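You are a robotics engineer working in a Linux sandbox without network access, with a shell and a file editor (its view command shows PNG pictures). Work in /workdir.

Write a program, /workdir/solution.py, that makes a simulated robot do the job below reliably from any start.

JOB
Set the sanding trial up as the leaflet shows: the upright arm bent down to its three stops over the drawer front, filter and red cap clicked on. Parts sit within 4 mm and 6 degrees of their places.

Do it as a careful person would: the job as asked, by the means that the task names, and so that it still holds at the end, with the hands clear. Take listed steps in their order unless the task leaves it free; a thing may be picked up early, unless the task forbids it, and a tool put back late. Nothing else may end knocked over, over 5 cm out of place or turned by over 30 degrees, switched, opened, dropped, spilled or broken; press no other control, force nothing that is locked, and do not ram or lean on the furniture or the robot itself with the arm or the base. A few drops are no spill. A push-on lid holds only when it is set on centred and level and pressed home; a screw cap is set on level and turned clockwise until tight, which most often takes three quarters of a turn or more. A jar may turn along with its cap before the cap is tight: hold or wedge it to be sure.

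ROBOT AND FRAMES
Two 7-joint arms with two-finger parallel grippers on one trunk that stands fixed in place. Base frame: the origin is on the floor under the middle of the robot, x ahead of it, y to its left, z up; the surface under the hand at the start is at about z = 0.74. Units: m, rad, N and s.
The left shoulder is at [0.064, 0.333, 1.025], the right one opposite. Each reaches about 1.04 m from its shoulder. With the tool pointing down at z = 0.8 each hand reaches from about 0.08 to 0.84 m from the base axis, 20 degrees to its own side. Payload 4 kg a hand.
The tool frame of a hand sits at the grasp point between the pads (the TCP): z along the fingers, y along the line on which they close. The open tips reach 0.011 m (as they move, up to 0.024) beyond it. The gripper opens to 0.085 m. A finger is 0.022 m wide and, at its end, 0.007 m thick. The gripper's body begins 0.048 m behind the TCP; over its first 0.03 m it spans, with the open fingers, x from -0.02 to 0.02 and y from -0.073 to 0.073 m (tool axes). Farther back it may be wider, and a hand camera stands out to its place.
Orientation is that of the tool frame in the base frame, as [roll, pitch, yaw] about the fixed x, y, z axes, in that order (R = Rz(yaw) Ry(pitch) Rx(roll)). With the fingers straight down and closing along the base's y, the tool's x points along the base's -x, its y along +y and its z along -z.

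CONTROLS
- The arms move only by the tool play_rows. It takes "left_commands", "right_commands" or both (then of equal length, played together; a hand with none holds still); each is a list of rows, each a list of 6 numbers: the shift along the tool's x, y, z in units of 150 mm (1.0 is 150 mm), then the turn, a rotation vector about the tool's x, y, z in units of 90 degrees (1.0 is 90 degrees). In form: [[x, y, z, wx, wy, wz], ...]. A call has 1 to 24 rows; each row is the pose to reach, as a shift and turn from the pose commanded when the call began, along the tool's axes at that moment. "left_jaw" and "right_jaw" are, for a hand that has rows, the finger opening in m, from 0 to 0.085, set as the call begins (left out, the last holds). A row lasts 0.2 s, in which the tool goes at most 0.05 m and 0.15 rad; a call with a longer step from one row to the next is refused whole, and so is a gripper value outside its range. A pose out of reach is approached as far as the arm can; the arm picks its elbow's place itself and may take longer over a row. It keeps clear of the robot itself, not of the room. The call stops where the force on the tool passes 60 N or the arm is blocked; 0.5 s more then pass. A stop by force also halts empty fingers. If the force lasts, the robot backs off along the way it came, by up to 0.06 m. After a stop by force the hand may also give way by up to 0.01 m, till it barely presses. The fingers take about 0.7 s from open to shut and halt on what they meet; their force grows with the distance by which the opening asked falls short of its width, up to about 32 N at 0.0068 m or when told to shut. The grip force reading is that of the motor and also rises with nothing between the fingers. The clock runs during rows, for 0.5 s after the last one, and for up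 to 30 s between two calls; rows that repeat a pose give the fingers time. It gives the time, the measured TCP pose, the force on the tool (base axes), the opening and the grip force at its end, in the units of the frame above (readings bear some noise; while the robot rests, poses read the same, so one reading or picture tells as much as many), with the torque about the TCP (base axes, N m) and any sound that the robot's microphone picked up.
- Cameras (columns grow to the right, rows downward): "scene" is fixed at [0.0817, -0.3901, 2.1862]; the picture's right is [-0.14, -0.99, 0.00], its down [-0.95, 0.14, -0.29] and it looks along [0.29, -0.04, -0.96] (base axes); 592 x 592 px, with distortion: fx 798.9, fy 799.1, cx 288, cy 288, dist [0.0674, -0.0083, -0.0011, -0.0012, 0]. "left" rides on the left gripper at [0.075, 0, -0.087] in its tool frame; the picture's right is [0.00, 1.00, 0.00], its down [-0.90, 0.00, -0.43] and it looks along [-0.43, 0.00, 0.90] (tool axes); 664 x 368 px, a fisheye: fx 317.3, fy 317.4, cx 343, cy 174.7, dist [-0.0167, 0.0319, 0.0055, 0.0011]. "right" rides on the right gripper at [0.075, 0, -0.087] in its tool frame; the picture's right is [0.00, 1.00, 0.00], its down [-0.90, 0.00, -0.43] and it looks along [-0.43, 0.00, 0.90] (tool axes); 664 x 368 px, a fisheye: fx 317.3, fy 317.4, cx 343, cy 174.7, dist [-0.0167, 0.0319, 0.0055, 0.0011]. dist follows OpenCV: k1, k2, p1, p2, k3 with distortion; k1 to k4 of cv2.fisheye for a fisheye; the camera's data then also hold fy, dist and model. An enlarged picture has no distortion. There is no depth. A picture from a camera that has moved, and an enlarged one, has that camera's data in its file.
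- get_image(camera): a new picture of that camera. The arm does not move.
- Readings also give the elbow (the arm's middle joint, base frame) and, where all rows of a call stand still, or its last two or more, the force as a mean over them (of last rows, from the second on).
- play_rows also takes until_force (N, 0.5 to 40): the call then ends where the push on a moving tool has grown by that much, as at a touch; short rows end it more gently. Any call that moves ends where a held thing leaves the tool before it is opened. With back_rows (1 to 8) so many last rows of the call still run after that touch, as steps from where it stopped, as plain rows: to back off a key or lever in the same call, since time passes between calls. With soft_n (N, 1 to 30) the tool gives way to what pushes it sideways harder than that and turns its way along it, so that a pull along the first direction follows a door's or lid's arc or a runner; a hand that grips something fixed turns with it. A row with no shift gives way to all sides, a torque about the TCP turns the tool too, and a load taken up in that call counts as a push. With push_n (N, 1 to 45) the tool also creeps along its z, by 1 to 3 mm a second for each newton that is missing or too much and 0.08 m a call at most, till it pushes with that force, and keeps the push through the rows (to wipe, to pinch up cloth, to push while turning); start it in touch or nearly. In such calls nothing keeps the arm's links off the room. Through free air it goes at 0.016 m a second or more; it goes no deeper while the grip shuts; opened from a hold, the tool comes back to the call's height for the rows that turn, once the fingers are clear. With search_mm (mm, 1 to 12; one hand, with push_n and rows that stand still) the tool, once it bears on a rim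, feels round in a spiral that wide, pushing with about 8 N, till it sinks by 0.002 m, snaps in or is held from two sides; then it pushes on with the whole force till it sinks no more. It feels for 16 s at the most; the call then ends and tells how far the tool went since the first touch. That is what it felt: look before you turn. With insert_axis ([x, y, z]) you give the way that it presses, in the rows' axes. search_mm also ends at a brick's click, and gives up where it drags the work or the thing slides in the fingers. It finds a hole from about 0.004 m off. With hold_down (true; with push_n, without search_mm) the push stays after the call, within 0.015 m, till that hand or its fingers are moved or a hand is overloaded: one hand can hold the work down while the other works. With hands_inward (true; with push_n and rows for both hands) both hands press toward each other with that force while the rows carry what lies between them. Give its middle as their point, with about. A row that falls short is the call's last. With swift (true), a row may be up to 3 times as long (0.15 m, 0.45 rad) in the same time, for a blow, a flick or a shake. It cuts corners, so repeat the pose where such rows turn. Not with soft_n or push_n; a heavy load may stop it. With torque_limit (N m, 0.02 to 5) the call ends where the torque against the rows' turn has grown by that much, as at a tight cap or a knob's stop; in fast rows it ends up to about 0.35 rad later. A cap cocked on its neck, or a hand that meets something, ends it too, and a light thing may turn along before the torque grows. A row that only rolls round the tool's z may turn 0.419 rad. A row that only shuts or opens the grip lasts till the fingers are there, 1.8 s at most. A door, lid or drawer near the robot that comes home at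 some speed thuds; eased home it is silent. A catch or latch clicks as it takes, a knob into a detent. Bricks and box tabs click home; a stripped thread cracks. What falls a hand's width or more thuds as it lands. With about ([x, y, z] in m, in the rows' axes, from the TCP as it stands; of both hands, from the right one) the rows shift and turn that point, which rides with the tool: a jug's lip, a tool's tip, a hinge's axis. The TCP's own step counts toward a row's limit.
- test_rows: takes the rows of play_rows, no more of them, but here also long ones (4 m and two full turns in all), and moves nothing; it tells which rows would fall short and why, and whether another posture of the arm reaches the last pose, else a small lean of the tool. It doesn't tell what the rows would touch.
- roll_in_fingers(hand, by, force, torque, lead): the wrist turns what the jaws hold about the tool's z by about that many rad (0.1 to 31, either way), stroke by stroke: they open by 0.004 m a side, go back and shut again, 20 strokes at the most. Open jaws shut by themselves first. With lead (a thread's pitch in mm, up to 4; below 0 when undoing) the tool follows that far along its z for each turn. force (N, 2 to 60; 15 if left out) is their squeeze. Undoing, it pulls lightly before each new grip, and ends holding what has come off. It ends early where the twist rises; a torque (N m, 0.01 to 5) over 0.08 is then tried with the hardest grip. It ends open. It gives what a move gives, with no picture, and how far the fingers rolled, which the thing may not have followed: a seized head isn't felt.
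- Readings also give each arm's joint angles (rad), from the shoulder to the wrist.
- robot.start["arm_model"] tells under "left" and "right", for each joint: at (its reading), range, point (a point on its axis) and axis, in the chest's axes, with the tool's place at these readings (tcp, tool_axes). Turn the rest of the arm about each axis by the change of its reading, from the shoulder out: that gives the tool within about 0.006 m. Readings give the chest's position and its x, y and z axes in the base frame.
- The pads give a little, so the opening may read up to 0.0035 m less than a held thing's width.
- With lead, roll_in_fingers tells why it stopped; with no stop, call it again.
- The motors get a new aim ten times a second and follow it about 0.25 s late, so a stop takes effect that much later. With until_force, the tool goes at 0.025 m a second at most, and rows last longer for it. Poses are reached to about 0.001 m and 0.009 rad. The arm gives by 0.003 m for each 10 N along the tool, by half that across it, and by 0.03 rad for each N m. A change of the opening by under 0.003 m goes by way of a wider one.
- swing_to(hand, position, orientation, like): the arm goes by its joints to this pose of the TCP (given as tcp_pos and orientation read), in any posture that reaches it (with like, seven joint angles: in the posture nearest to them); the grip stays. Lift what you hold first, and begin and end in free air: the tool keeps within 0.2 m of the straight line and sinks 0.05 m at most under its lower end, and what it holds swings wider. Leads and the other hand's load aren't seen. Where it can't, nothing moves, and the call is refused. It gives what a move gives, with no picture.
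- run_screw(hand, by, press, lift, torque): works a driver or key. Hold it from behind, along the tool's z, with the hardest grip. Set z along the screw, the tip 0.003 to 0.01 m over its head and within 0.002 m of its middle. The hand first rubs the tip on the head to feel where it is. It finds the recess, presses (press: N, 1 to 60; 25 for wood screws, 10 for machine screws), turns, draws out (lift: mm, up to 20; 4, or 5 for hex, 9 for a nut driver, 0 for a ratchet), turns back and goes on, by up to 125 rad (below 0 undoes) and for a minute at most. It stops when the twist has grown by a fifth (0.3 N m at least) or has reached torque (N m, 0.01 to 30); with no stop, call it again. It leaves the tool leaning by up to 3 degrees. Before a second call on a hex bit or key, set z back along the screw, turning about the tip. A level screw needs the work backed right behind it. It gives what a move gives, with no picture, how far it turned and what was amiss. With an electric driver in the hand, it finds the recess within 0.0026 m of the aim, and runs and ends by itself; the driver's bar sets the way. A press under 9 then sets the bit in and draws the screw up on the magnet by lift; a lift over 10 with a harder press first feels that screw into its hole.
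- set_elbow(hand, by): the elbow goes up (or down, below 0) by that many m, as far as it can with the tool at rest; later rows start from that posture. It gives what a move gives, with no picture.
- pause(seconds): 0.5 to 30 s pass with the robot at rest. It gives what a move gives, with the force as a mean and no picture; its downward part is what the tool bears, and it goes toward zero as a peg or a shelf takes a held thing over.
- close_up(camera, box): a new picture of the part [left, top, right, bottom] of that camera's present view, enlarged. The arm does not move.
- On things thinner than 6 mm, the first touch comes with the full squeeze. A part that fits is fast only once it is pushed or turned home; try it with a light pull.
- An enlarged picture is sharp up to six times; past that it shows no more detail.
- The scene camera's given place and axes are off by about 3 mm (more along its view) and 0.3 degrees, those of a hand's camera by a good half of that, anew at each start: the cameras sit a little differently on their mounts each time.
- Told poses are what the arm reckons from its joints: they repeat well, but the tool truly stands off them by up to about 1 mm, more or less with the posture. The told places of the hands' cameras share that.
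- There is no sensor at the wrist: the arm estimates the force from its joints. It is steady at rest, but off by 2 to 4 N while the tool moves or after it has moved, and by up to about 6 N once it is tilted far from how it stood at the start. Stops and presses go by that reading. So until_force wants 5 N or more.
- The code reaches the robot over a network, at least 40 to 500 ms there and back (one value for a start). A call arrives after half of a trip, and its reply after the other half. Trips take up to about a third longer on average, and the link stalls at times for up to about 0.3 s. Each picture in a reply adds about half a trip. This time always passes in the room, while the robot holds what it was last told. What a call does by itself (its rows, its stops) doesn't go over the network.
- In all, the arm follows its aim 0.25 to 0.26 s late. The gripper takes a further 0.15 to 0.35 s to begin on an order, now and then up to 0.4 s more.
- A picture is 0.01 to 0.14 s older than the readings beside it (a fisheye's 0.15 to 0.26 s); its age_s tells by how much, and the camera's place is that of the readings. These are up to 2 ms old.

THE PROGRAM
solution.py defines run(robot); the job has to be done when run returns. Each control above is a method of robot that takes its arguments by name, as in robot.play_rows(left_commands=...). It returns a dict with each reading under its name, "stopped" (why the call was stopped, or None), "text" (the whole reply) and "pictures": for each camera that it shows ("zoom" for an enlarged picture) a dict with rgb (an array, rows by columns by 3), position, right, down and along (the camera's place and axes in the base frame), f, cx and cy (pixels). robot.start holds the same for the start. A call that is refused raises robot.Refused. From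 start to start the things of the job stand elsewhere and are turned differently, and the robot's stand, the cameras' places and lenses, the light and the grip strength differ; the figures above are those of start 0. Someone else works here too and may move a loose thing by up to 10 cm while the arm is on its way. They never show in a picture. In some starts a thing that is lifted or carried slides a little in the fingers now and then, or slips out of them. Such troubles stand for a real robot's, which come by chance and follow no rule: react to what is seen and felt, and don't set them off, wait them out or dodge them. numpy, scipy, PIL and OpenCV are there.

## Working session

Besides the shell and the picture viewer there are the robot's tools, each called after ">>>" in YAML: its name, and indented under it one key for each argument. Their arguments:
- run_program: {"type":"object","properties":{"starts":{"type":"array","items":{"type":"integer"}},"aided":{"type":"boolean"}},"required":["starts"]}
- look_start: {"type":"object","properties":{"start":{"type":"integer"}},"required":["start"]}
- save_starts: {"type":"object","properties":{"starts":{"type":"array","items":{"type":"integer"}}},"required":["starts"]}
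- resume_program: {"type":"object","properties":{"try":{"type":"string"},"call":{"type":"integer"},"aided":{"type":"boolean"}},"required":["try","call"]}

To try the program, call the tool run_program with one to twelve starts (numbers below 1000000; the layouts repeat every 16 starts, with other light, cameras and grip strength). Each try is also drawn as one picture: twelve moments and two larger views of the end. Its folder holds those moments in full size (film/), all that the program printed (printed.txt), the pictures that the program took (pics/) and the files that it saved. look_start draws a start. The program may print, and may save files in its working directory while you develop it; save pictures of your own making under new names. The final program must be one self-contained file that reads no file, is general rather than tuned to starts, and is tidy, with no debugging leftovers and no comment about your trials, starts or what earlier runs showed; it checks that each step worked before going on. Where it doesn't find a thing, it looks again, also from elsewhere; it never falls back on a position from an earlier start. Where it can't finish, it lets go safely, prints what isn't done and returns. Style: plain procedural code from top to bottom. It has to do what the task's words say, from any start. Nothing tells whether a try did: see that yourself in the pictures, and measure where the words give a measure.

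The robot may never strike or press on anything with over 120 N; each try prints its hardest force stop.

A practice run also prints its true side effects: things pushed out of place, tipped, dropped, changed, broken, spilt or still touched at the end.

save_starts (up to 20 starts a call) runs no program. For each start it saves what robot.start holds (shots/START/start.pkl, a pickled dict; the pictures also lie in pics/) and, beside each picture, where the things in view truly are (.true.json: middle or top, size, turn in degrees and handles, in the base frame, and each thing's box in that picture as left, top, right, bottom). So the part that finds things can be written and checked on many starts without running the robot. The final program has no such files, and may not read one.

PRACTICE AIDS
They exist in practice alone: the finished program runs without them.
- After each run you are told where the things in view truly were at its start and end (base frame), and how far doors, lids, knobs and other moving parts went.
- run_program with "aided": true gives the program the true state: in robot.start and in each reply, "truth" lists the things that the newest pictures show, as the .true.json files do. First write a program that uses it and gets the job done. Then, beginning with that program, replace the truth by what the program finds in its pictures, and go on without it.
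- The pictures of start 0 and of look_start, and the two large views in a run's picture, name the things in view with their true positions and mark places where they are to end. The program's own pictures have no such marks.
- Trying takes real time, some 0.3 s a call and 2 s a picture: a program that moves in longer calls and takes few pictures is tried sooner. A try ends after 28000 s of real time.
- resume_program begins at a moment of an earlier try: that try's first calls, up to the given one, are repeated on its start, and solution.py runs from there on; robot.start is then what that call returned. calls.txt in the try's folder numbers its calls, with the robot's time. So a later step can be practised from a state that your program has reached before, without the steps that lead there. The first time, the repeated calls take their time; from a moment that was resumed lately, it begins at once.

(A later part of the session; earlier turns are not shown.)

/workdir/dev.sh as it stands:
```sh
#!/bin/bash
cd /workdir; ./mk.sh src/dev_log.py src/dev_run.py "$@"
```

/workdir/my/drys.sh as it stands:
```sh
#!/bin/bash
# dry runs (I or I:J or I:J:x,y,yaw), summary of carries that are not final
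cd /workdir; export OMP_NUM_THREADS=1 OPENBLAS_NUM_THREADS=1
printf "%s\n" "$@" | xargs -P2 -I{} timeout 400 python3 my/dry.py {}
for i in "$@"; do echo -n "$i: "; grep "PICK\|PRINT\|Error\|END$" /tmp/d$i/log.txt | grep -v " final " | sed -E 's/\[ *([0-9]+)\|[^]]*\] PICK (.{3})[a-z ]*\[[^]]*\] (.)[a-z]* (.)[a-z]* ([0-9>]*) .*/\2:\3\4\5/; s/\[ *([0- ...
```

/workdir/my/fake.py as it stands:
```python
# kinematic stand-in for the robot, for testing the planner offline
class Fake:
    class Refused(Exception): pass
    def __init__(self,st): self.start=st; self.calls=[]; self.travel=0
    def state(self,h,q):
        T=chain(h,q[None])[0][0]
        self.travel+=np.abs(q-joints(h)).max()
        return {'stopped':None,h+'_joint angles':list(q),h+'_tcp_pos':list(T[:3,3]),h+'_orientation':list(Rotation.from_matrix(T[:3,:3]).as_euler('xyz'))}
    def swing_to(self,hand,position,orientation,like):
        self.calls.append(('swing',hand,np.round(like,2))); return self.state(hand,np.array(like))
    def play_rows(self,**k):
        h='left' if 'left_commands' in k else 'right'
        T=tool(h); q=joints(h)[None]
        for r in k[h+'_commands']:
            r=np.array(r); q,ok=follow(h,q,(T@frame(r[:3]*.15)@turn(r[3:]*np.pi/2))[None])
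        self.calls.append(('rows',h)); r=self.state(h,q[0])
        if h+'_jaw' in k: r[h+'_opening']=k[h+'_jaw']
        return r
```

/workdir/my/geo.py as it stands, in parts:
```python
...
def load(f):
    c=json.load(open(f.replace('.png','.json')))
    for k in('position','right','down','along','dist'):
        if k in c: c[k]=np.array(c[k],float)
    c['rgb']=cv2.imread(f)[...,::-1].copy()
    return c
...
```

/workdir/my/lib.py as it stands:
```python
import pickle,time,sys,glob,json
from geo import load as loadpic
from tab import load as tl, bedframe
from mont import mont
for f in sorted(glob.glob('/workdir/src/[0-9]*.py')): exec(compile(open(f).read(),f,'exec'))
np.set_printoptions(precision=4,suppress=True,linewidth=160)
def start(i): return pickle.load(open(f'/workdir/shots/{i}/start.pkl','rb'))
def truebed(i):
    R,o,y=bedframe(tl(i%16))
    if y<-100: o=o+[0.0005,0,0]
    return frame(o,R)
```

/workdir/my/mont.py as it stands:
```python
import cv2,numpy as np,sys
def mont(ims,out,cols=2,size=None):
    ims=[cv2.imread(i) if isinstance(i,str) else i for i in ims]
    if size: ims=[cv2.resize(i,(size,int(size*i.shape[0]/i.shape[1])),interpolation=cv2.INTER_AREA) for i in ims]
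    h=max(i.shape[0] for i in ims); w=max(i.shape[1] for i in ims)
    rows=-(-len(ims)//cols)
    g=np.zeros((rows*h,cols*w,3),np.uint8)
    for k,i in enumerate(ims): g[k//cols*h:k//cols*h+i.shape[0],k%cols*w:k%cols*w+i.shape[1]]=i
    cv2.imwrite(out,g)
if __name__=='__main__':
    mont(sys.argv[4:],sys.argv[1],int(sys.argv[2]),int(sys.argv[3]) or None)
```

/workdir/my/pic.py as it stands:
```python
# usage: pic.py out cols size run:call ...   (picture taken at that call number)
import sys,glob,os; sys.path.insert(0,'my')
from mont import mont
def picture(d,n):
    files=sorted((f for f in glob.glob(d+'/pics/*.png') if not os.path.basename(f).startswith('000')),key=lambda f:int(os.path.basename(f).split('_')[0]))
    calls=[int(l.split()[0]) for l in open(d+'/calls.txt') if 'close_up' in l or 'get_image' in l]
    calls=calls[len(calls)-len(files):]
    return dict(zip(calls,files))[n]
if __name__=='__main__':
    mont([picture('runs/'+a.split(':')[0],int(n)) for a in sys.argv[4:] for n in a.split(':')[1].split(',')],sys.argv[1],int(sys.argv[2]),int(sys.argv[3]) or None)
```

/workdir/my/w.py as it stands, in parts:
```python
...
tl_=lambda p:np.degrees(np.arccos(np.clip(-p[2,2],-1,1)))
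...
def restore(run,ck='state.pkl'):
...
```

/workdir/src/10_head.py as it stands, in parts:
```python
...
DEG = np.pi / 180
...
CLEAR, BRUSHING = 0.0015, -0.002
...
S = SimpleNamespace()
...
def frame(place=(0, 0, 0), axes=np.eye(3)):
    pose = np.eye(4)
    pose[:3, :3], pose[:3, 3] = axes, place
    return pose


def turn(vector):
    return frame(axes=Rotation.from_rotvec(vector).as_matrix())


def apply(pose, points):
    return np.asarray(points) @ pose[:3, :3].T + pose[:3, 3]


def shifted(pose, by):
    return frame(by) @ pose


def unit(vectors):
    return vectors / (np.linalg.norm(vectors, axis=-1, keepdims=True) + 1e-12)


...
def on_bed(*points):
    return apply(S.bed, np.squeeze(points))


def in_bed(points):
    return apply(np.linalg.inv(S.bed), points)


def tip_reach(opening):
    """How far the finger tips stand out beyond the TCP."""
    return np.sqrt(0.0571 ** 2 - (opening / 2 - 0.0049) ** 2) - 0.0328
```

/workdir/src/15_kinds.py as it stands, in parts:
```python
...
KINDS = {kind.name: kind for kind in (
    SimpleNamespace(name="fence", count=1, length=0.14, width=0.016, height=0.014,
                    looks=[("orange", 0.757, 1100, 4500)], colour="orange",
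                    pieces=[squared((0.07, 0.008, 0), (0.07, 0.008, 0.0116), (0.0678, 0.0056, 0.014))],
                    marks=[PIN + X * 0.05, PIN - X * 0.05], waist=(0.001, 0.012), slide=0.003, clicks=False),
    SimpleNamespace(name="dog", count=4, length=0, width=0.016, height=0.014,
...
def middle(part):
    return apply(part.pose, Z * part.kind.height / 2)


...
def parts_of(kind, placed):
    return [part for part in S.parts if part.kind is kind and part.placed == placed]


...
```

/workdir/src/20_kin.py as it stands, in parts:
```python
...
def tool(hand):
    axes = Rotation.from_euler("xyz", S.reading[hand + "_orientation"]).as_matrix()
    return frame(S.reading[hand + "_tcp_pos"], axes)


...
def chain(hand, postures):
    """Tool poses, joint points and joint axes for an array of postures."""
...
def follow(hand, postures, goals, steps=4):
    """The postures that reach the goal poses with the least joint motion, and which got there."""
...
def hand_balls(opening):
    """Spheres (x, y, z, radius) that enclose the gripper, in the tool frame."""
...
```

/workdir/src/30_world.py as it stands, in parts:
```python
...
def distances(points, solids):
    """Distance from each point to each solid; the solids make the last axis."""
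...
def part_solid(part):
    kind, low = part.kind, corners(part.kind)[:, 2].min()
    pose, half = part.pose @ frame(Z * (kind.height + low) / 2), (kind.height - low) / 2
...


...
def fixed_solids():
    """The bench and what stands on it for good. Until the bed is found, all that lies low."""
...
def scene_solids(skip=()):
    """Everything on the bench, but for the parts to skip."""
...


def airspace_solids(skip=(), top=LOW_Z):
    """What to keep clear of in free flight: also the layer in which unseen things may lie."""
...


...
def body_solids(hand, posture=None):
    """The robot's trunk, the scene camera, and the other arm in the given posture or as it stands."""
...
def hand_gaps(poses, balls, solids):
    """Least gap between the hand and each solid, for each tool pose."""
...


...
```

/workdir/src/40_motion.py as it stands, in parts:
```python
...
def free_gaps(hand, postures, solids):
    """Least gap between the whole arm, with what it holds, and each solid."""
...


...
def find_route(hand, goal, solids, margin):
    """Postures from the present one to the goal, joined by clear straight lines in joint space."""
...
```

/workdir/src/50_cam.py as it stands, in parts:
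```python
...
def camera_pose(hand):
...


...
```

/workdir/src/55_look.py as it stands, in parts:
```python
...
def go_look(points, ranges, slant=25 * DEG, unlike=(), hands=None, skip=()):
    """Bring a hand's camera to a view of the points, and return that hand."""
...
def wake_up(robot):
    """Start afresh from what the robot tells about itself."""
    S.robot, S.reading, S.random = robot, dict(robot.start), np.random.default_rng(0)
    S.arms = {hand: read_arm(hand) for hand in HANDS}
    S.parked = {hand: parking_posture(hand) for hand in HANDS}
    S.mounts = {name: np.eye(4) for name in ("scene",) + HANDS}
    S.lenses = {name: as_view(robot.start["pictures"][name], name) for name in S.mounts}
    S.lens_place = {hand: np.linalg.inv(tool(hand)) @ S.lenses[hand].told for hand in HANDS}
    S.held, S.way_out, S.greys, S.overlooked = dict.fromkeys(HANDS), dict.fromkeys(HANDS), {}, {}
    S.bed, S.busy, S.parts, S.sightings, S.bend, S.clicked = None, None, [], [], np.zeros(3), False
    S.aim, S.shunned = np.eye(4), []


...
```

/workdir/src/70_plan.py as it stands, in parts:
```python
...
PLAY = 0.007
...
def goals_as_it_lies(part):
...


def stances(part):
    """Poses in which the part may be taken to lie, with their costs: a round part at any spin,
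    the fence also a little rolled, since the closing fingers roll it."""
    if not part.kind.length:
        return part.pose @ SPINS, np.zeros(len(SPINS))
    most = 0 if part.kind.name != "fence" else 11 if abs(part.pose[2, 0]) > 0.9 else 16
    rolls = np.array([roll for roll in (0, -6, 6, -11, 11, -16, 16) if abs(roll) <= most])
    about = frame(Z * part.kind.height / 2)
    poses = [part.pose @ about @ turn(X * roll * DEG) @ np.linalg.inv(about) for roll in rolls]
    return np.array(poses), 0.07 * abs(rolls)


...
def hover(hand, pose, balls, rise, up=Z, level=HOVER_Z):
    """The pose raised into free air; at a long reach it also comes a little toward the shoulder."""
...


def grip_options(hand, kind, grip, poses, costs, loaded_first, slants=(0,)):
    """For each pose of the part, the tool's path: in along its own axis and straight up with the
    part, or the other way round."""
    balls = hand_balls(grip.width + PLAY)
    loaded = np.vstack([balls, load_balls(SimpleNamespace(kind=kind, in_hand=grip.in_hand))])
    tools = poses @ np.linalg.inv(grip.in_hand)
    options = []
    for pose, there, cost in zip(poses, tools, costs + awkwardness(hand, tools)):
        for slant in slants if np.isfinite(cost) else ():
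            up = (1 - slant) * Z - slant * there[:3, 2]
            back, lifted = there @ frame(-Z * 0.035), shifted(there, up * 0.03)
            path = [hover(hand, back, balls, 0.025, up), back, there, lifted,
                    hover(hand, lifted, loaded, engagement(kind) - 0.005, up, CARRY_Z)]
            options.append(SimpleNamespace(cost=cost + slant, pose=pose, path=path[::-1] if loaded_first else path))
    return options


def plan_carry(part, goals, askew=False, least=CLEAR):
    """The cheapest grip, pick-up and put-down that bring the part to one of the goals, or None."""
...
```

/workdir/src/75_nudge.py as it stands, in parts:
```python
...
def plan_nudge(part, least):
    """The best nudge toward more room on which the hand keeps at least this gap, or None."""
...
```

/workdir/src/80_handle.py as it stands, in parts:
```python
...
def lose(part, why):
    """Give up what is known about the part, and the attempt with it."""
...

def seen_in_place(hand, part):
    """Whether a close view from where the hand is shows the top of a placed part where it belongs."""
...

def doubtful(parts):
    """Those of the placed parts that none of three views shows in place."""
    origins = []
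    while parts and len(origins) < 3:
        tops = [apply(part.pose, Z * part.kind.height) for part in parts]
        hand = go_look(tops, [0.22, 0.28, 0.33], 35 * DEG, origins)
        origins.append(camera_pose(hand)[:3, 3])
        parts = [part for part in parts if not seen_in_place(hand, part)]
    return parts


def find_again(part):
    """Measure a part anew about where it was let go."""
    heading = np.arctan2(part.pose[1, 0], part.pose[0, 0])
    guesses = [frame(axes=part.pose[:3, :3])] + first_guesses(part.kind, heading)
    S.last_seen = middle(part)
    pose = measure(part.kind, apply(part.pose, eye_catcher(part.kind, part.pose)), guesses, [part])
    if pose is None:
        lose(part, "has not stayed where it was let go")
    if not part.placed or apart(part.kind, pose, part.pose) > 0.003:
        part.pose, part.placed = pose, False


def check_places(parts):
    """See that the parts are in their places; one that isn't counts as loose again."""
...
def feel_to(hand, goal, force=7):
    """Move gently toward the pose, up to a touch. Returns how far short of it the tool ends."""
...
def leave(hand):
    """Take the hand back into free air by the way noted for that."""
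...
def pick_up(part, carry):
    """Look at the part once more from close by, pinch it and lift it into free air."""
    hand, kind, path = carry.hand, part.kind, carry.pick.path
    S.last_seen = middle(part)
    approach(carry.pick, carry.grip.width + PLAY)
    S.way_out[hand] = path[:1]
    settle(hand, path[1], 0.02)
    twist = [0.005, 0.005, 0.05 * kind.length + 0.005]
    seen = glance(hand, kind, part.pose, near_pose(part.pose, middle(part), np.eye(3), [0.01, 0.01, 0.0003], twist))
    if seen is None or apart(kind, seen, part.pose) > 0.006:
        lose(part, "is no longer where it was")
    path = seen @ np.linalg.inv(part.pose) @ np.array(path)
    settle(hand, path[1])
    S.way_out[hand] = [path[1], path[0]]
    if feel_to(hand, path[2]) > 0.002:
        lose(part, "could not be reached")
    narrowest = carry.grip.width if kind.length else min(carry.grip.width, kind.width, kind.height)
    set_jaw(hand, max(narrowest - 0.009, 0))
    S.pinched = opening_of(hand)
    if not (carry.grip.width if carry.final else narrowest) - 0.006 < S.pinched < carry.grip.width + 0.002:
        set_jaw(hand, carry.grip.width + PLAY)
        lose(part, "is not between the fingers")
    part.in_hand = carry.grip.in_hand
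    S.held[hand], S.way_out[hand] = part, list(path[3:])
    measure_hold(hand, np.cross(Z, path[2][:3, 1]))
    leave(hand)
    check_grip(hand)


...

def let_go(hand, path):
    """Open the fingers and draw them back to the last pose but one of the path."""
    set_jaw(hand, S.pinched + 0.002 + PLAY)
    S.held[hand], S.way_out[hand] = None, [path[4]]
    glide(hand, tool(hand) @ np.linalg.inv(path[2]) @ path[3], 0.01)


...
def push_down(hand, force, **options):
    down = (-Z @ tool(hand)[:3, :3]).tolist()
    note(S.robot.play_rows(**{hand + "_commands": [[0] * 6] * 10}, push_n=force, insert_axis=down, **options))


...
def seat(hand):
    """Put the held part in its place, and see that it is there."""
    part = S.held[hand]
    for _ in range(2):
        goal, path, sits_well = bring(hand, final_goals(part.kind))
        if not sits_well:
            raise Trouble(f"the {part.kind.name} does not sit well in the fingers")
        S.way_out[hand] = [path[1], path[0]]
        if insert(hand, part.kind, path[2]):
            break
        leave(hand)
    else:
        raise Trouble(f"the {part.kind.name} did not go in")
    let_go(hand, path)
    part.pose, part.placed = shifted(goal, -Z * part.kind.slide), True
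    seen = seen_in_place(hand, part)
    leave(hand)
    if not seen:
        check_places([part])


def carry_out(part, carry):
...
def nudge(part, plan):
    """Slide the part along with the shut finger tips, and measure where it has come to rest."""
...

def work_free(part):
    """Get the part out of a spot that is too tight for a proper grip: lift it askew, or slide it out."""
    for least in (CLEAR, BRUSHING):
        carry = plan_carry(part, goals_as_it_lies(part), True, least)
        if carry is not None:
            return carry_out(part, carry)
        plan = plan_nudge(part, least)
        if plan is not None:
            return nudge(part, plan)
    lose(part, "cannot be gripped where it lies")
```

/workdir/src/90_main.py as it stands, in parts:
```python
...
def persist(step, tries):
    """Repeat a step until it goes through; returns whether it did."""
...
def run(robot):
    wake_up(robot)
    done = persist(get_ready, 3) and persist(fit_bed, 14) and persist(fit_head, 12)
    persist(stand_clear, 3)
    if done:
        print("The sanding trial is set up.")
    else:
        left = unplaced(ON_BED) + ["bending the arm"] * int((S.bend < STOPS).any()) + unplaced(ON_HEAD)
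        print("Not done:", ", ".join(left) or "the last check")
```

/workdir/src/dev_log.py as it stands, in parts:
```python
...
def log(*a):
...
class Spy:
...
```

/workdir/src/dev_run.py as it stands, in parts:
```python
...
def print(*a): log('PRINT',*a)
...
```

```bash
cd /workdir && grep -n "^ *47[78]\b" runs/024_start63/calls.txt | cut -c1-300; python3 my/pic.py /tmp/a.png 4 330 024_start63:474,481,485,490; grep -h "search_mm" runs/0{13,14,15,16,17,23,24}_*/log.txt | wc -l; grep -A1 "search_mm" runs/0{13,14,15,16,17,23,24}_*/log.txt | grep -v "^--" | sed -E 's/runs\/(.*)\/log.txt[-:]\[[^]]*\]/\1/; s/play_rows//; s/ at \[[^]]*\]//; s/open.*grip [0-9.]*//; s/n10 //' | cut -c1-190 | head -40
```

```text
477:477 1204.9 s play_rows
478:478 1210.3 s play_rows
59
013_start0 #103  right n8 {'push_n': 9, 'search_mm': 4} F [-1.4, -0.9, 0.3]  stopped in row 8 (right hand): it sank and bears again, or is held fro {'the right tool went since the first touc
013_start0   INSERT fence True off [-0.2 -0.  -1.1] clicked False
013_start0 #258  right n8 {'push_n': 20, 'search_mm': 4} F [0.2, 1.0, 0.9]  stopped in row 8 (right hand): it sank and bears again, or is held fro {'the right tool went since the first touch
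013_start0   INSERT filter True off [ 0.6  0.8 -0.5] clicked True
013_start0 #364  right n8 {'push_n': 20, 'search_mm': 4} F [-0.7, -2.4, -0.2]  stopped in row 8 (right hand): it sank and bears again, or is held fro {'the right tool went since the first to
013_start0   INSERT cap True off [-0.5 -0.1 -1.9] clicked True
013_start3 #138  right n8 {'push_n': 9, 'search_mm': 4} F [1.1, 0.8, 0.0]  stopped in row 8 (right hand): it sank and bears again, or is held fro {'the right tool went since the first touch'
013_start3   INSERT dog True off [ 1.2 -1.1 -4.5] clicked False
013_start3 #180  right n8 {'push_n': 9, 'search_mm': 4} F [1.3, 1.2, 1.5]  stopped in row 8 (right hand): it sank and bears again, or is held fro {'the right tool went since the first touch'
013_start3   INSERT dog True off [ 1.2 -0.9 -4.6] clicked False
013_start3 #200  right n8 {'push_n': 9, 'search_mm': 4} F [0.6, -0.5, 1.0]  stopped in row 8 (right hand): it sank and bears again, or is held fro {'the right tool went since the first touch
013_start3   INSERT dog True off [-3.1 -2.9 -0.8] clicked False
013_start3 #279  right n8 {'push_n': 20, 'search_mm': 4} F [0.7, 1.1, 6.1]   {'the right tool went since the first touch': [-0.0001, -0.0001, -0.001]} 38.1s
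013_start3   INSERT filter True off [ 0.1 -0.8 -0.8] clicked True
013_start3 #362  right n8 {'push_n': 20, 'search_mm': 4} F [0.4, 0.6, -1.5]  stopped in row 8 (right hand): it sank and bears again, or is held fro {'the right tool went since the first touc
013_start3   INSERT cap True off [ 0.4 -2.   0.4] clicked True
013_start7 #133  right n8 {'push_n': 9, 'search_mm': 4} F [-1.8, 2.1, 8.7]   {'the right tool went since the first touch': [-0.0002, 0.0005, -0.0004]} 26.8s
013_start7   INSERT fence True off [-1.4 -0.5 -3.5] clicked False
013_start7 #200  right n8 {'push_n': 9, 'search_mm': 4} F [0.8, 0.2, -0.7]  stopped in row 8 (right hand): it sank and bears again, or is held fro {'the right tool went since the first touch
013_start7   INSERT dog True off [ 2.7  0.7 -3.2] clicked False
013_start7 #289  right n8 {'push_n': 20, 'search_mm': 4} F [2.3, -5.7, 6.3]   {'the right tool went since the first touch': [-0.0005, -0.0006, -0.0009]} 42.7s
013_start7   INSERT filter True off [ 1.2  0.2 -1.3] clicked True
013_start7 #329  right n8 {'push_n': 9, 'search_mm': 4} F [-0.2, 0.9, 1.7]  stopped in row 8 (right hand): it sank and bears again, or is held fro {'the right tool went since the first touch
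013_start7   INSERT ring True off [ 2.3  1.2 -3.8] clicked False
013_start7 #370  right n8 {'push_n': 20, 'search_mm': 4} F [-1.9, 0.4, -1.4]  stopped in row 8 (right hand): it sank and bears again, or is held fro {'the right tool went since the first tou
013_start7   INSERT cap True off [ 0.5  0.9 -0.7] clicked True
013_start8 #145  left n8 {'push_n': 9, 'search_mm': 4} F [-1.5, -0.3, 2.9]  stopped in row 8 (left hand): it sank and bears again, or is held from {'the left tool went since the first touch'
013_start8   INSERT fence True off [-0.4 -1.4 -2.4] clicked False
013_start8 #170  left n8 {'push_n': 9, 'search_mm': 4} F [-2.3, 1.3, 9.4]   {'the left tool went since the first touch': [-0.0003, 0.0002, 0.0]} 45.2s
013_start8   INSERT dog True off [-0.3 -0.5 -4.6] clicked False
013_start8 #215  left n8 {'push_n': 9, 'search_mm': 4} F [-2.0, -0.1, 7.9]   {'the left tool went since the first touch': [0.0, 0.0007, 0.0]} 41.9s
013_start8   INSERT dog True off [-0.7 -0.1 -4.6] clicked False
013_start8 #233  left n8 {'push_n': 9, 'search_mm': 4} F [-1.0, 0.2, 1.3]  stopped in row 8 (left hand): it sank and bears again, or is held from {'the left tool went since the first touch':
013_start8   INSERT dog True off [-2.   0.2 -4.9] clicked False
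013_start8 #329  right n8 {'push_n': 20, 'search_mm': 4} F [1.8, 0.1, 1.0]  stopped in row 8 (right hand): it sank and bears again, or is held fro {'the right tool went since the first touch
013_start8   INSERT filter True off [ 1.1 -0.   0. ] clicked True
013_start8 #387  right n8 {'push_n': 20, 'search_mm': 4} F [1.8, -0.7, -0.3]  stopped in row 8 (right hand): it sank and bears again, or is held fro {'the right tool went since the first tou
013_start8   INSERT cap True off [ 3.6 -1.   0.5] clicked True
014_start1 #216  right {'push_n': 9, 'search_mm': 4} F [0.1, 1.2, 1.8]  stopped in row 10 (right hand): it sank and bears again, or is held fr {'the right tool went since the first touch': [
014_start1   INSERT dog True off [ 1.4 -1.1 -3.8] clicked False
```

View /tmp/a.png

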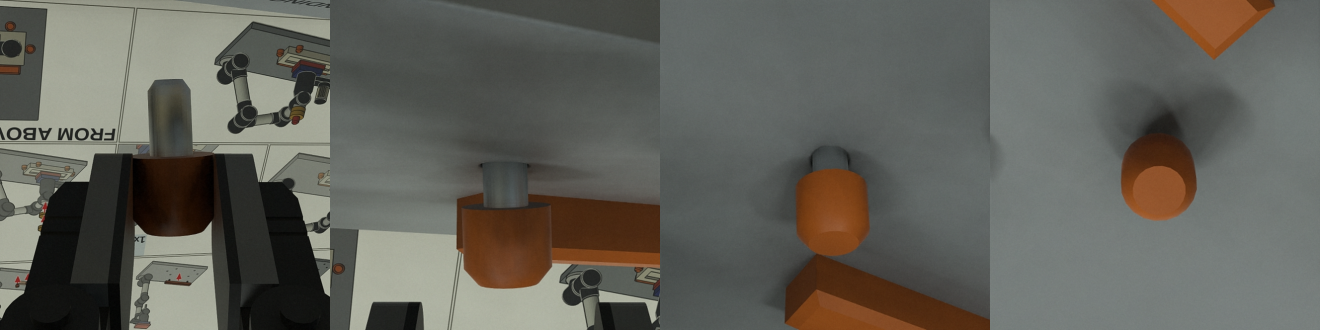

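```bash
cd /workdir; python3 - <<'E'
import re,glob,collections
C=collections.Counter(); bad=[]
for f in sorted(glob.glob('runs/01[4-7]_*/log.txt')+glob.glob('runs/02[34]_*/log.txt')):
    L=open(f).read().split('\n'); mode='seat'
    for i,l in enumerate(L):
        if ' INSERT ' in l: mode='seat'
        if ' CHECK ' in l: mode='all' if l.count(',') else 'one'
        m=re.search(r'SEEN ([a-z ]+) (True|False)',l)
        if m:
            C[m.group(1),mode,m.group(2)]+=1
            if m.group(2)=='False' and mode=='all': bad.append((f[5:16],L[i-1][21:130]))
for k in ['fence','dog','drawer front','filter','ring','cap']:
    print(k,[(mo,C[k,mo,'True'],C[k,mo,'False']) for mo in('seat','one','all')])
for b in bad[:14]: print(*b)
E
```

```text
fence [('seat', 68, 0), ('one', 0, 0), ('all', 54, 0)]
dog [('seat', 246, 3), ('one', 2, 4), ('all', 216, 0)]
drawer front [('seat', 54, 0), ('one', 0, 0), ('all', 54, 0)]
filter [('seat', 50, 0), ('one', 0, 0), ('all', 44, 0)]
ring [('seat', 94, 0), ('one', 0, 0), ('all', 0, 0)]
cap [('seat', 43, 1), ('one', 1, 0), ('all', 44, 0)]
```

```bash
cd /workdir && for f in $(grep -l "SEEN .* False" runs/01[4-7]_*/log.txt runs/02[34]_*/log.txt); do echo $f; n=$(grep -n "SEEN .* False" $f | head -1 | cut -d: -f1); sed -n "$((n-9)),$((n+26))p" $f | grep "INSERT\|GLANCE\|FIT\|PICK" | cut -c14-140 | head -6; done 2>&1 | head -24; grep -h "INSERT dog" runs/01[4-7]_*/log.txt runs/02[34]_*/log.txt | sed -E 's/.*INSERT dog (\w+) off \[(.*)\].*/\1 \2/' | awk '{l=sqrt($2*$2+$3*$3); k=$1" z"($4>1?">1":($4>-2?"-2..1":"<-2"))" lat"(l>2.5?">2.5":"<2.5"); c[k]++} END{for(k in c) print k, c[k]}'
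```

```text
runs/015_start21/log.txt
   INSERT dog True off [ 5.4 -0.3  2.2] clicked False
   GLANCE dog  tool [-2.6  0.9 -1.6] rot [ 0. -0. -0.] sup far 0.87 near 0.87 err [ 2.9 -0.3 -6.7] tilt 13
   GLANCE dog  tool [-1.6  0.8 -0.4] rot [ 0.1 -0.2 -0. ] sup far 0.87 near 0.87 err [ 2.3 -0.  -7.9] tilt 13
 PICK dog [ 0.2767 -0.1254  0.7613] left final 0>0 tip [-4.  -0.  -0.5] w 16.0
   GLANCE dog  tool [-0.8  0.1  0. ] rot [ 0. -0.  0.] sup far 0.97 near 0.97 err [-0.2  0.2  0.3] tilt -0
runs/023_start100/log.txt
   INSERT dog True off [ 4.7 -0.  -0. ] clicked False
   GLANCE dog  tool [-4.5  0.7 -2.5] rot [-0. -0.  0.] sup far 0.74 near 0.18
   GLANCE dog  tool [-4.1  1.2 -1.7] rot [-0.1 -0.1  0. ] sup far 0.82 near 0.17
   GLANCE dog  tool [-3.7 -1.2 -1.4] rot [-0.3 -0.2  0.1] sup far 0.68 near 0.17
   GLANCE dog  tool [-3.7 -0.4 -1.4] rot [-0.2 -0.   0.1] sup far 0.88 near 0.19
 FIT dog 2 [ 0.005  -0.068   0.7783] -> [ 0.0063 -0.0672  0.7836] [ 0.14 -0.03  0.99] score 0.89 lead 0.32
runs/024_start58/log.txt
   INSERT cap True off [-0.1  0.2  0.6] clicked True
   GLANCE cap NONE tool [0. 0. 0.] rot [0. 0. 0.] sup far 0.33 near 0.33 err [-0.6 -0.1  0.4] tilt -0
   GLANCE cap  tool [-1.2  0.  -0.3] rot [ 0.2 -0.2 -0.1] sup far 0.60 near 0.59 err [ 0.6  0.2 -0.1] tilt -0
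   GLANCE filter  tool [-0.8 -0.2 -0.3] rot [-0.2  0.3  0. ] sup far 0.64 near 0.64 err [-0.6 -0.5  0.1] tilt -0
   GLANCE cap  tool [-1.1 -0.2 -0.5] rot [-0.  -0.1  0. ] sup far 0.78 near 0.78 err [ 0.6 -0.1  0.1] tilt -0
runs/024_start63/log.txt
   INSERT dog True off [-3.3  3.5  2.3] clicked False
   GLANCE dog NONE tool [0. 0. 0.] rot [0. 0. 0.] sup far 0.14 near 0.10 err [-7.5  0.2 -1.2] tilt 12
   GLANCE dog  tool [-6.3  0.7 -2.6] rot [ 0.1 -0.  -0. ] sup far 0.50 near 0.13 err [ 0.8 -0.5 -2.6] tilt 12
   GLANCE dog  tool [-0.9  0.1 -0.2] rot [ 0.  -0.2 -0. ] sup far 0.88 near 0.88 err [ 2.3  0.4 -7.3] tilt 12
True z<-2 lat>2.5 6
True z-2..1 lat>2.5 1
True z>1 lat<2.5 7
True z>1 lat>2.5 2
True z<-2 lat<2.5 78
True z-2..1 lat<2.5 155
```

```bash
cd /workdir && export OMP_NUM_THREADS=1 OPENBLAS_NUM_THREADS=1 && ls runs/024_start56/ck_* | tr '\n' ' ' | sed 's/runs.024_start56.//g' && cat > my/t61.py <<'E'
exec(open('my/w.py').read())
np.set_printoptions(precision=3,suppress=True,linewidth=170)
D=restore('024_start56','ck_184.pkl')
h='left'
q0=np.array([0.49,0.6,-0.46,2.08,1.57,0.93,0.74])
T=chain(h,q0[None])[0][0]; T[:3,3]=on_bed([-0.0899,0.019,0.9024])
q=follow(h,q0[None],T[None],6)[0][0]; S.reading.update(S.robot.state(h,q)); S.reading[h+'_opening']=.0236
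sol=airspace_solids([None])+body_solids(h)
g=free_gaps(h,q[None],sol)[0]; k=np.argsort(g)[:4]; print('q',q,'gaps',k,g[k],len(fixed_solids()),len(scene_solids()))
print([(p.kind.name,in_bed(middle(p))) for p in S.parts if p.kind.name=='fence'],[p.kind.name for p in S.parts])
print('tool axes in bed',(S.bed[:3,:3].T@T[:3,:3]).round(2).tolist())
E
python3 my/t61.py
```

```text
ck_133.pkl ck_148.pkl ck_184.pkl ck_185.pkl ck_186.pkl ck_187.pkl ck_188.pkl ck_189.pkl ck_190.pkl ck_191.pkl ck_213.pkl ck_237.pkl ck_260.pkl ck_273.pkl ck_361.pkl q [ 0.526  0.561 -0.487  2.107  1.512  0.962  0.738] gaps [35 40 36 15] [0.003 0.059 0.073 0.098] 14 36
[('fence', array([-0.1  ,  0.055,  0.84 ]))] ['ring', 'dog', 'dog', 'ring', 'cap', 'filter', 'dog', 'dog', 'drawer front', 'fence']
tool axes in bed [[0.18, -0.97, -0.19], [-0.68, -0.26, 0.68], [-0.71, 0.01, -0.71]]
```

```bash
cd /workdir && export OMP_NUM_THREADS=1 OPENBLAS_NUM_THREADS=1 && cat >> my/t61.py <<'E'
fence=[p for p in S.parts if p.kind.name=='fence'][0]
B=hand_balls(.0236); d=distances(apply(T,B[:,:3]),[part_solid(fence)])[:,0]-B[:,3]; k=np.argsort(d)[:5]; print(np.c_[B[k],d[k]])
for name,v in (('back',-T[:3,2]),('up',Z)):
    print(name,[hand_gaps(shifted(T,v*s),B,[part_solid(fence)])[0].round(4) for s in (0,.005,.01,.02,.04,.06)])
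import time
S.busy=h
for i in range(3):
    t=time.time(); r=find_route(h,S.parked[h],sol,0.012); print(None if r is None else len(r),round(time.time()-t,1))
E
python3 my/t61.py | tail -10; f=runs/024_start56/log.txt; grep "PICK fence" $f | cut -c8-140 | sed -n '2p;10,12p'; sed -n '/#191 /,/#194 /p' $f | cut -c8-140 | tail -4
```

```text
[[-0.011  0.012  0.024  0.     0.003]
 [-0.007  0.015  0.02   0.004  0.003]
 [ 0.     0.015  0.02   0.004  0.004]
 [-0.007 -0.015  0.02   0.004  0.004]
 [-0.011 -0.012  0.024  0.     0.004]]
back [np.float64(0.0034), np.float64(0.0034), np.float64(0.0033), np.float64(0.0067), np.float64(0.0234), np.float64(0.0429)]
up [np.float64(0.0034), np.float64(0.0034), np.float64(0.0034), np.float64(0.0037), np.float64(0.0112), np.float64(0.0289)]
None 2.9
None 2.7
None 2.2
  365] PICK fence [-0.2936  0.0965  0.7699] left stage 29>45 tip [ 4.9  0.  11.4] w 16.0
  449] PICK fence [-0.1    0.055  0.84 ] left final 30>60 tip [ 5.6 -0.  10.2] w 16.0
  449] PICK fence [-0.1    0.055  0.84 ] left final 30>60 tip [ 5.6 -0.  10.2] w 16.0
  449] #192 play_rows left n1 {'left_jaw': 0.023} at [-0.0899  0.019   0.9024] F [-2.6, -1.4, 1.5] open 0.0236 grip 0.1   3.8s
  454] #193 swing_to left [0.279 0.123 0.881] q [ 0.94  0.54 -0.65  2.27  1.03  1.18  0.63] dq 0.01   3.2s
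  458] #194 swing_to left [0.573 0.432 0.994] q [-0.13  0.55 -0.29  1.39  0.59  1.3   0.12] dq 0.01   3.4s
```

```bash
cd /workdir && export OMP_NUM_THREADS=1 OPENBLAS_NUM_THREADS=1 && cat > my/t62.py <<'E'
exec(open('my/w.py').read())
np.set_printoptions(precision=4,suppress=True,linewidth=170)
run,kind,call=sys.argv[1],sys.argv[2],int(sys.argv[3])
ck=max(int(f.split('_')[-1][:-4]) for f in glob.glob(f'runs/{run}/ck_*.pkl') if int(f.split('_')[-1][:-4])<call)
D=restore(run,f'ck_{ck}.pkl')
for p in S.parts: p.nudged=0*X
ps=parts_of(KINDS[kind],False)
if not ps:
    c=np.array(eval(sys.argv[4])); a=unit(np.array(eval(sys.argv[5]))); k=KINDS[kind]
    pose=S.bed@frame(c)@turn(Z*np.arctan2(a[1],a[0]))@turn(Y*np.arccos(a[2]))@frame(-Z*k.height/2)
    ps=[SimpleNamespace(kind=k,pose=pose,placed=False,in_hand=None,nudged=0*X)]; S.parts+=ps
part=ps[0]; print(ck,in_bed(middle(part)),'leaflet',[in_bed(l[:3,3]) for l in S.leaflets])
sol=scene_solids([part])
for least in (CLEAR,BRUSHING):
    c=plan_carry(part,goals_as_it_lies(part),True,least)
    if c:
        print('carry',least,c.hand,'w',c.grip.width,'tilt',tl_(c.pick.path[2]).round(),'at',in_bed(c.pick.path[2][:3,3]))
        B=hand_balls(c.grip.width+PLAY)
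        for s in (.035,.025,.02,.015,.01,.005,0):
            T=c.pick.path[2]@frame(-Z*s); d=distances(apply(T,B[:,:3]),sol+[part_solid(part)])-B[:,3:]
            i,j=np.unravel_index(d[:,:-1].argmin(),d[:,:-1].shape); print('  back',s,'gap %.4f solid %d ball'%(d[i,j],j),B[i],'part gap %.4f'%d[:,-1].min())
    n=plan_nudge(part,least)
    print('nudge',least,n and (n.hand,'by',(n.path[6]-n.path[4])[:3,3]@S.bed[:3,:3],'tilt',tl_(n.path[4]).round(),'start',in_bed(apply(n.path[4],Z*tip_reach(0)))))
E
python3 my/t62.py 024_start63 dog 495 & python3 my/t62.py 024_start59 cap 555 "[-0.0548,0.1422,0.7503]" "[-0.42,0.9,0.04]" > /tmp/b.txt; wait; cat /tmp/b.txt; python3 my/pic.py /tmp/a.png 4 330 024_start63:498,522 024_start59:556,588
```

```text
490 [ 0.1639 -0.0711  0.7604] leaflet [array([-0.0751,  0.2055,  0.74  ])]
nudge 0.0015 None
carry -0.002 right w 0.028000000000000004 tilt 45.0 at [ 0.1732 -0.0621  0.7818]
  back 0.035 gap 0.0157 solid 3 ball [-0.011   0.0245  0.0229  0.    ] part gap 0.0270
  back 0.025 gap 0.0086 solid 3 ball [-0.011   0.0245  0.0229  0.    ] part gap 0.0172
  back 0.02 gap 0.0052 solid 3 ball [-0.011   0.0245  0.0229  0.    ] part gap 0.0124
  back 0.015 gap 0.0030 solid 3 ball [-0.011  -0.0175  0.0229  0.    ] part gap 0.0078
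  back 0.01 gap 0.0015 solid 3 ball [-0.0075 -0.0212  0.0192  0.0037] part gap 0.0041
  back 0.005 gap 0.0022 solid 3 ball [-0.0075 -0.0212  0.0192  0.0037] part gap 0.0035
  back 0 gap -0.0004 solid 2 ball [0.0075 0.0212 0.0192 0.0037] part gap 0.0035
nudge -0.002 ('left', 'by', array([-0.0017, -0.0129,  0.    ]), 'tilt', np.float64(41.0), 'start', array([ 0.1611, -0.0278,  0.7642]))
537 [-0.0548  0.1422  0.7503] leaflet [array([-0.1335,  0.1539,  0.74  ])]
nudge 0.0015 None
carry -0.002 right w 0.021075765384483226 tilt 30.0 at [-0.0651  0.1391  0.7708]
  back 0.035 gap 0.0075 solid 17 ball [ 0.     0.055 -0.073  0.023] part gap 0.0276
  back 0.025 gap 0.0083 solid 1 ball [-0.011  -0.021   0.0236  0.    ] part gap 0.0184
  back 0.02 gap 0.0040 solid 1 ball [-0.011  -0.021   0.0236  0.    ] part gap 0.0140
  back 0.015 gap 0.0000 solid 1 ball [-0.011  -0.021   0.0236  0.    ] part gap 0.0101
  back 0.01 gap -0.0012 solid 1 ball [-0.0075 -0.0177  0.0199  0.0037] part gap 0.0067
  back 0.005 gap -0.0015 solid 1 ball [-0.005  -0.0205  0.0106  0.0065] part gap 0.0046
  back 0 gap -0.0017 solid 1 ball [-0.005  -0.0205  0.0106  0.0065] part gap 0.0037
nudge -0.002 ('left', 'by', array([-0.0128, -0.0023,  0.    ]), 'tilt', np.float64(45.0), 'start', array([-0.0134,  0.1454,  0.7495]))Traceback (most recent call last):
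  File "/workdir/my/pic.py", line 10, in <module>
    mont([picture('runs/'+a.split(':')[0],int(n)) for a in sys.argv[4:] for n in a.split(':')[1].split(',')],sys.argv[1],int(sys.argv[2]),int(sys.argv[3]) or None)
          ~~~~~~~^^^^^^^^^^^^^^^^^^^^^^^^^^^^^^^^
  File "/workdir/my/pic.py", line 8, in picture
    return dict(zip(calls,files))[n]
           ~~~~~~~~~~~~~~~~~~~~~~^^^
KeyError: 522
```

```bash
cd /workdir && python3 - <<'E'
def rep(p, old, new):
    p='src/'+p; s=open(p).read(); assert s.count(old)==1,(p,old,s.count(old)); open(p,'w').write(s.replace(old,new))
s=open('src/80_handle.py').read()
rep('80_handle.py',s[s.index('def doubtful'):s.index('def find_again')],'''def doubtful(parts):
    """Those of the placed parts that, of up to four views from different sides, fewer than two show
    in place. One view is not enough: it cannot tell a shift along its line of sight."""
    origins, confirmed = [], []
    while parts and len(origins) < 4:
        tops = [apply(part.pose, Z * part.kind.height) for part in parts]
        hand = go_look(tops, [0.22, 0.28, 0.33], 42 * DEG, origins)
        origins.append(camera_pose(hand)[:3, 3])
        confirmed += [part for part in parts if seen_in_place(hand, part)]
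        parts = [part for part in parts if sum(one is part for one in confirmed) < 2]
    return parts


''')
rep('80_handle.py','''    let_go(hand, path)
    part.pose, part.placed = shifted(goal, -Z * part.kind.slide), True
    seen = seen_in_place(hand, part)
    leave(hand)
    if not seen:
''','''    astray = np.linalg.norm(tool(hand)[:2, 3] - path[2][:2, 3]) > 0.002
    let_go(hand, path)
    part.pose, part.placed = shifted(goal, -Z * part.kind.slide), True
    seen = seen_in_place(hand, part)
    leave(hand)
    if astray or not seen:
''')
rep('80_handle.py','''    """Put the held part in its place, and see that it is there."""''','''    """Put the held part in its place, and see that it is there. One that has led the tool astray on
    its way in may have jammed, and is looked at more closely."""''')
rep('80_handle.py','''    if feel_to(hand, path[2]) > 0.002:
        lose(part, "could not be reached")
''','''    if feel_to(hand, path[2]) > (0.002 if carry.final else 0.006):
        lose(part, "could not be reached")
    short = (path[2][:3, 3] - tool(hand)[:3, 3]) @ path[2][:3, 2]
''')
rep('80_handle.py','''    part.in_hand = carry.grip.in_hand
''','''    part.in_hand = shifted(carry.grip.in_hand, Z * short)
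''')
s=open('src/80_handle.py').read()
rep('80_handle.py',s[s.index('def work_free'):],'''def work_free(part):
    """Get the part out of a spot that is too tight for a proper grip: lift it askew, or slide it out.
    As long as it stays in that spot, the two means take turns."""
    tried = sum(np.linalg.norm(place - middle(part)) < 0.006 for place in S.tight_spots)
    S.tight_spots.append(middle(part))
    for least in (CLEAR, BRUSHING):
        carry = plan_carry(part, goals_as_it_lies(part), True, least)
        plan = plan_nudge(part, least) if carry is None or tried % 2 else None
        if plan is not None:
            return nudge(part, plan)
        if carry is not None:
            return carry_out(part, carry)
    lose(part, "cannot be gripped where it lies")


''')
rep('55_look.py','''    S.aim, S.shunned = np.eye(4), []''','''    S.aim, S.shunned, S.tight_spots = np.eye(4), [], []''')
rep('70_plan.py','''def stances(part):''','''def on_end(kind, pose):
    return kind.length > 0 and abs(pose[2, 0]) > 0.9


def stances(part):''')
rep('70_plan.py','''11 if abs(part.pose[2, 0]) > 0.9 else 16''','''11 if on_end(part.kind, part.pose) else 16''')
rep('70_plan.py','''            path = [hover(hand, back, balls, 0.025, up), back, there, lifted,
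''','''            aside = back @ frame(Z * 0.05 * there[2, 2]) if on_end(kind, pose) else back
            path = [hover(hand, aside, balls, 0.025, up), back, there, lifted,
''')
rep('90_main.py','persist(fit_bed, 14) and persist(fit_head, 12)','persist(fit_bed, 20) and persist(fit_head, 16)')
E
./dev.sh; my/drys.sh 1 2 5 8 10 14 0 6 7 9
```

```text
1: fen:ls15>75 dog:ls15>1  OK 85s 
2: fen:ls15>75 cap:rs15>75 cap:rs15>15  OK 104s 
5: fen:ls15>75  OK 77s 
8: fen:ls30>60  OK 72s 
10: fen:ls15>75 cap:rs30>30  OK 74s 
14: fen:rs19>75 dog:rs20>15  OK 46s 
0: cap:rs15>75 cap:rs15>15  OK 55s 
6:  OK 39s 
7:  OK 40s 
9: dog:ls0>0  OK 45s 
```

```bash
cd /workdir && ls runs/024_start63/ck_4* runs/024_start59/ck_5* | tr '\n' ' '; cat > src/dev_resume.py <<'E'
LIMIT = 9000
def run(robot):
    try:
        D=pickle.load(open(CK,'rb'))
        S.robot=Spy(robot); S.reading=dict(robot.start); S.tight_spots=[]
        for k,v in D.items():
            if k not in('parts','truth'): setattr(S,k,v)
        S.parts=[SimpleNamespace(kind=KINDS[n],pose=p,placed=pl,in_hand=None,nudged=0*X) for n,p,pl in D['parts']]
        if not S.bend.any():
            check_places([p for p in S.parts if p.placed])
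            ok=persist(fit_bed,20)
        log('RESULT',(S.bend.any() or ok) and persist(fit_head,16)); persist(stand_clear,3)
    except Exception: log(traceback.format_exc())
    log('END')
E
echo "CK='/workdir/runs/024_start63/ck_490.pkl'" > /tmp/ck.py; ./dev.sh src/dev_resume.py /tmp/ck.py
```

```text
runs/024_start59/ck_514.pkl runs/024_start59/ck_531.pkl runs/024_start59/ck_537.pkl runs/024_start59/ck_559.pkl runs/024_start59/ck_565.pkl runs/024_start59/ck_591.pkl runs/024_start59/ck_597.pkl runs/024_start63/ck_403.pkl runs/024_start63/ck_441.pkl runs/024_start63/ck_490.pkl 
```

>>> resume_program:
  try: "024_start63"
  call: 490
  aided: true

```text
start 63: the program ran to its end; ended at 2393 s after 472 calls; force stops 0; side effects: none; picture: runs/025_start63/film.png
truly, at the start (base frame, m): bench dog middle [0.605, -0.257, 0.748], turned 116.0 degrees; bench dog middle [0.485, -0.293, 0.754], turned -109.0 degrees; bench dog middle [0.625, -0.153, 0.754], turned 160.0 degrees; bench dog middle [0.308, -0.038, 0.754], turned 16.0 degrees; back fence middle [0.372, 0.293, 0.76], turned 95.0 degrees; primed drawer front middle [0.48, 0.235, 0.761], turned 0.0 degrees; ring weight middle [0.711, -0.159, 0.746], turned 125.0 degrees; ring weight middle [0.407, -0.287, 0.746], turned -8.0 degrees; keeper cap middle [0.571, -0.21, 0.761], turned 56.0 degrees; dust filter middle [0.578, -0.167, 0.777], turned -90.0 degrees; sander head middle [0.451, -0.104, 1.117], turned to -0.0 degrees (shut 0.0, open 70.0); forearm link middle [0.539, -0.102, 1.015], turned to -0.0 degrees (shut 0.0, open 90.0); upper arm link middle [0.501, -0.102, 0.874], turned to -0.0 degrees (shut 0.0, open 20.0); trial bed middle [0.48, 0.02, 0.788], turned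 -90.0 degrees; trial arm kit board middle [0.48, 0.045, 0.753], turned -90.0 degrees; leaflet middle [0.777, 0.117, 0.873], turned -77.0 degrees
truly, at the end (base frame, m): bench dog middle [0.45, 0.149, 0.77], turned 32.0 degrees; bench dog middle [0.45, -0.018, 0.77], turned -56.0 degrees; bench dog middle [0.412, 0.016, 0.77], turned -94.0 degrees; bench dog middle [0.412, 0.116, 0.77], turned 16.0 degrees; back fence middle [0.488, 0.065, 0.77], turned -90.0 degrees; primed drawer front middle [0.451, 0.066, 0.779], turned 90.0 degrees; ring weight middle [0.45, 0.065, 0.937], turned 159.0 degrees; ring weight middle [0.45, 0.065, 0.925], turned 54.0 degrees; keeper cap middle [0.45, 0.066, 0.953], turned 87.0 degrees; dust filter middle [0.45, 0.12, 0.861], turned -120.0 degrees
truly, parts that move: sander head turns from 0 (shut) to 70 (open) degrees: -0 at the start, -0 to 70 on the way, 70 at the end; forearm link turns from 0 (shut) to 90 (open) degrees: -0 at the start, -0 to 90 on the way, 90 at the end; upper arm link turns from 0 (shut) to 20 (open) degrees: -0 at the start, -0 to 20 on the way, 20 at the end
```

```bash
cd /workdir; f=runs/025_start63/log.txt; grep "CHECK\|SEEN\|PRINT\|FREE\|NUDGE\|PICK\|INSERT\|RESULT\|Error" $f | cut -c8-120 | awk '{k=$2" "$3" "$4" "$5} /SEEN/{printf "%s:%s ", $(NF-1), substr($NF,1,1); next} {print ""; printf "%s ", $0}' | head -40
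```

```text
 1235] CHECK ['dog', 'dog', 'fence', 'dog'] dog:T dog:T fence:T dog:F dog:T dog:T fence:T dog:F dog:F dog:F 
 1280] PICK dog [ 0.0364 -0.0271  0.7839] left final 12>0 tip [ 0.  -0.   0.5] w 16.0 
 1318]   INSERT dog True off [-0.2 -0.2 -0.1] clicked False dog:T 
 1323] FREE dog [ 0.1639 -0.0711  0.7604] [ 0.13 -0.99  0.03] 
 1323] PICK dog [ 0.1639 -0.0711  0.7604] right stage 45>2 tip [ 1. -8.  0.] w 28.0 
 1363] PRINT Setback: the dog could not be reached 
 1393] FREE dog [ 0.1637 -0.0711  0.7601] [ 0.13 -0.99  0.03] 
 1393] NUDGE dog [ 0.1637 -0.0711  0.7601] right by [ -4.4 -32.7   0. ] tilt 33 
 1422] PRINT Setback: the dog could not be reached 
 1482] FREE dog [ 0.1638 -0.071   0.7604] [ 0.16 -0.99  0.05] 
 1482] PICK dog [ 0.1638 -0.071   0.7604] right stage 45>3 tip [ 1. -8.  0.] w 28.0 
 1510] PRINT Setback: the dog could not be reached 
 1538] FREE dog [ 0.1637 -0.0709  0.7602] [ 0.12 -0.99  0.  ] 
 1538] NUDGE dog [ 0.1637 -0.0709  0.7602] right by [ -4.5 -32.7   0. ] tilt 52 
 1604] FREE dog [ 0.1607 -0.0762  0.76  ] [ 0.41 -0.91 -0.  ] 
 1604] NUDGE dog [ 0.1607 -0.0762  0.76  ] right by [ -2.4 -22.9   0. ] tilt 33 
 1660] FREE dog [ 0.164  -0.0806  0.7601] [ 0.55 -0.83 -0.  ] 
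 1660] NUDGE dog [ 0.164  -0.0806  0.7601] right by [  2.1 -32.9   0. ] tilt 41 
 1722] FREE dog [ 0.164  -0.0812  0.7601] [ 0.49 -0.87  0.02] 
 1722] NUDGE dog [ 0.164  -0.0812  0.7601] right by [ -0.3 -33.    0. ] tilt 33 
 1786] FREE dog [ 0.1598 -0.0962  0.7609] [ 0.31 -0.95 -0.01] 
 1786] PICK dog [ 0.1598 -0.0962  0.7609] right stage 29>15 tip [-0.6  7.2  5.1] w 28.2 
 1835] PRINT Setback: the dog slipped out of the fingers 
 1874] FREE dog [ 0.1616 -0.1012  0.7599] [-0.4  -0.92  0.01] 
 1874] PICK dog [ 0.1616 -0.1012  0.7599] right stage 31>45 tip [-4.9  4.9 -0.9] w 29.1 
 1927] PICK dog [ 0.0826 -0.0619  0.7777] left final 46>45 tip [ 2.1 -0.   4.8] w 16.0 
 1984]   INSERT dog True off [-0.4  0.1  0.2] clicked False dog:T 
 1989] PICK drawer front [-0.2152 -0.0002  0.7613] left final 0>0 tip [ 0.  0. 11.] w 58.0 
 2019]   INSERT drawer front True off [-0.3  0.3 -0. ] clicked False front:T 
 2025] CHECK ['dog', 'dog', 'drawer front', 'fence', 'dog', 'dog'] dog:T dog:T front:T fence:T dog:T dog:T dog:T dog:T front:T fence:T dog:T dog:T 
 2118] PICK filter [0.1866 0.0983 0.7768] right final 0>0 tip [ 0.  0. 28.] w 31.0 
 2160]   INSERT filter True off [ 0.1  0.3 -0.3] clicked True filter:T 
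 2166] PICK ring [ 0.3067 -0.0732  0.7454] right final 0>0 tip [ 0. -0.  4.] w 36.0 
 2200]   INSERT ring True off [-0.9 -0.4 -0.1] clicked False ring:T 
 2206] PICK ring [0.178  0.2316 0.7458] right final 0>0 tip [ 0. -0.  4.] w 36.0 
 2222] PRINT Setback: the ring slipped out of the fingers 
 2274] PICK ring [0.1777 0.2312 0.7462] right final 0>0 tip [ 0. -0.  4.] w 36.0 
 2307]   INSERT ring True off [ 0.1 -0.  -0.7] clicked False ring:T 
 2312] PICK cap [0.2297 0.091  0.761 ] right final 0>0 tip [0.  0.  5.5] w 17.8 
```

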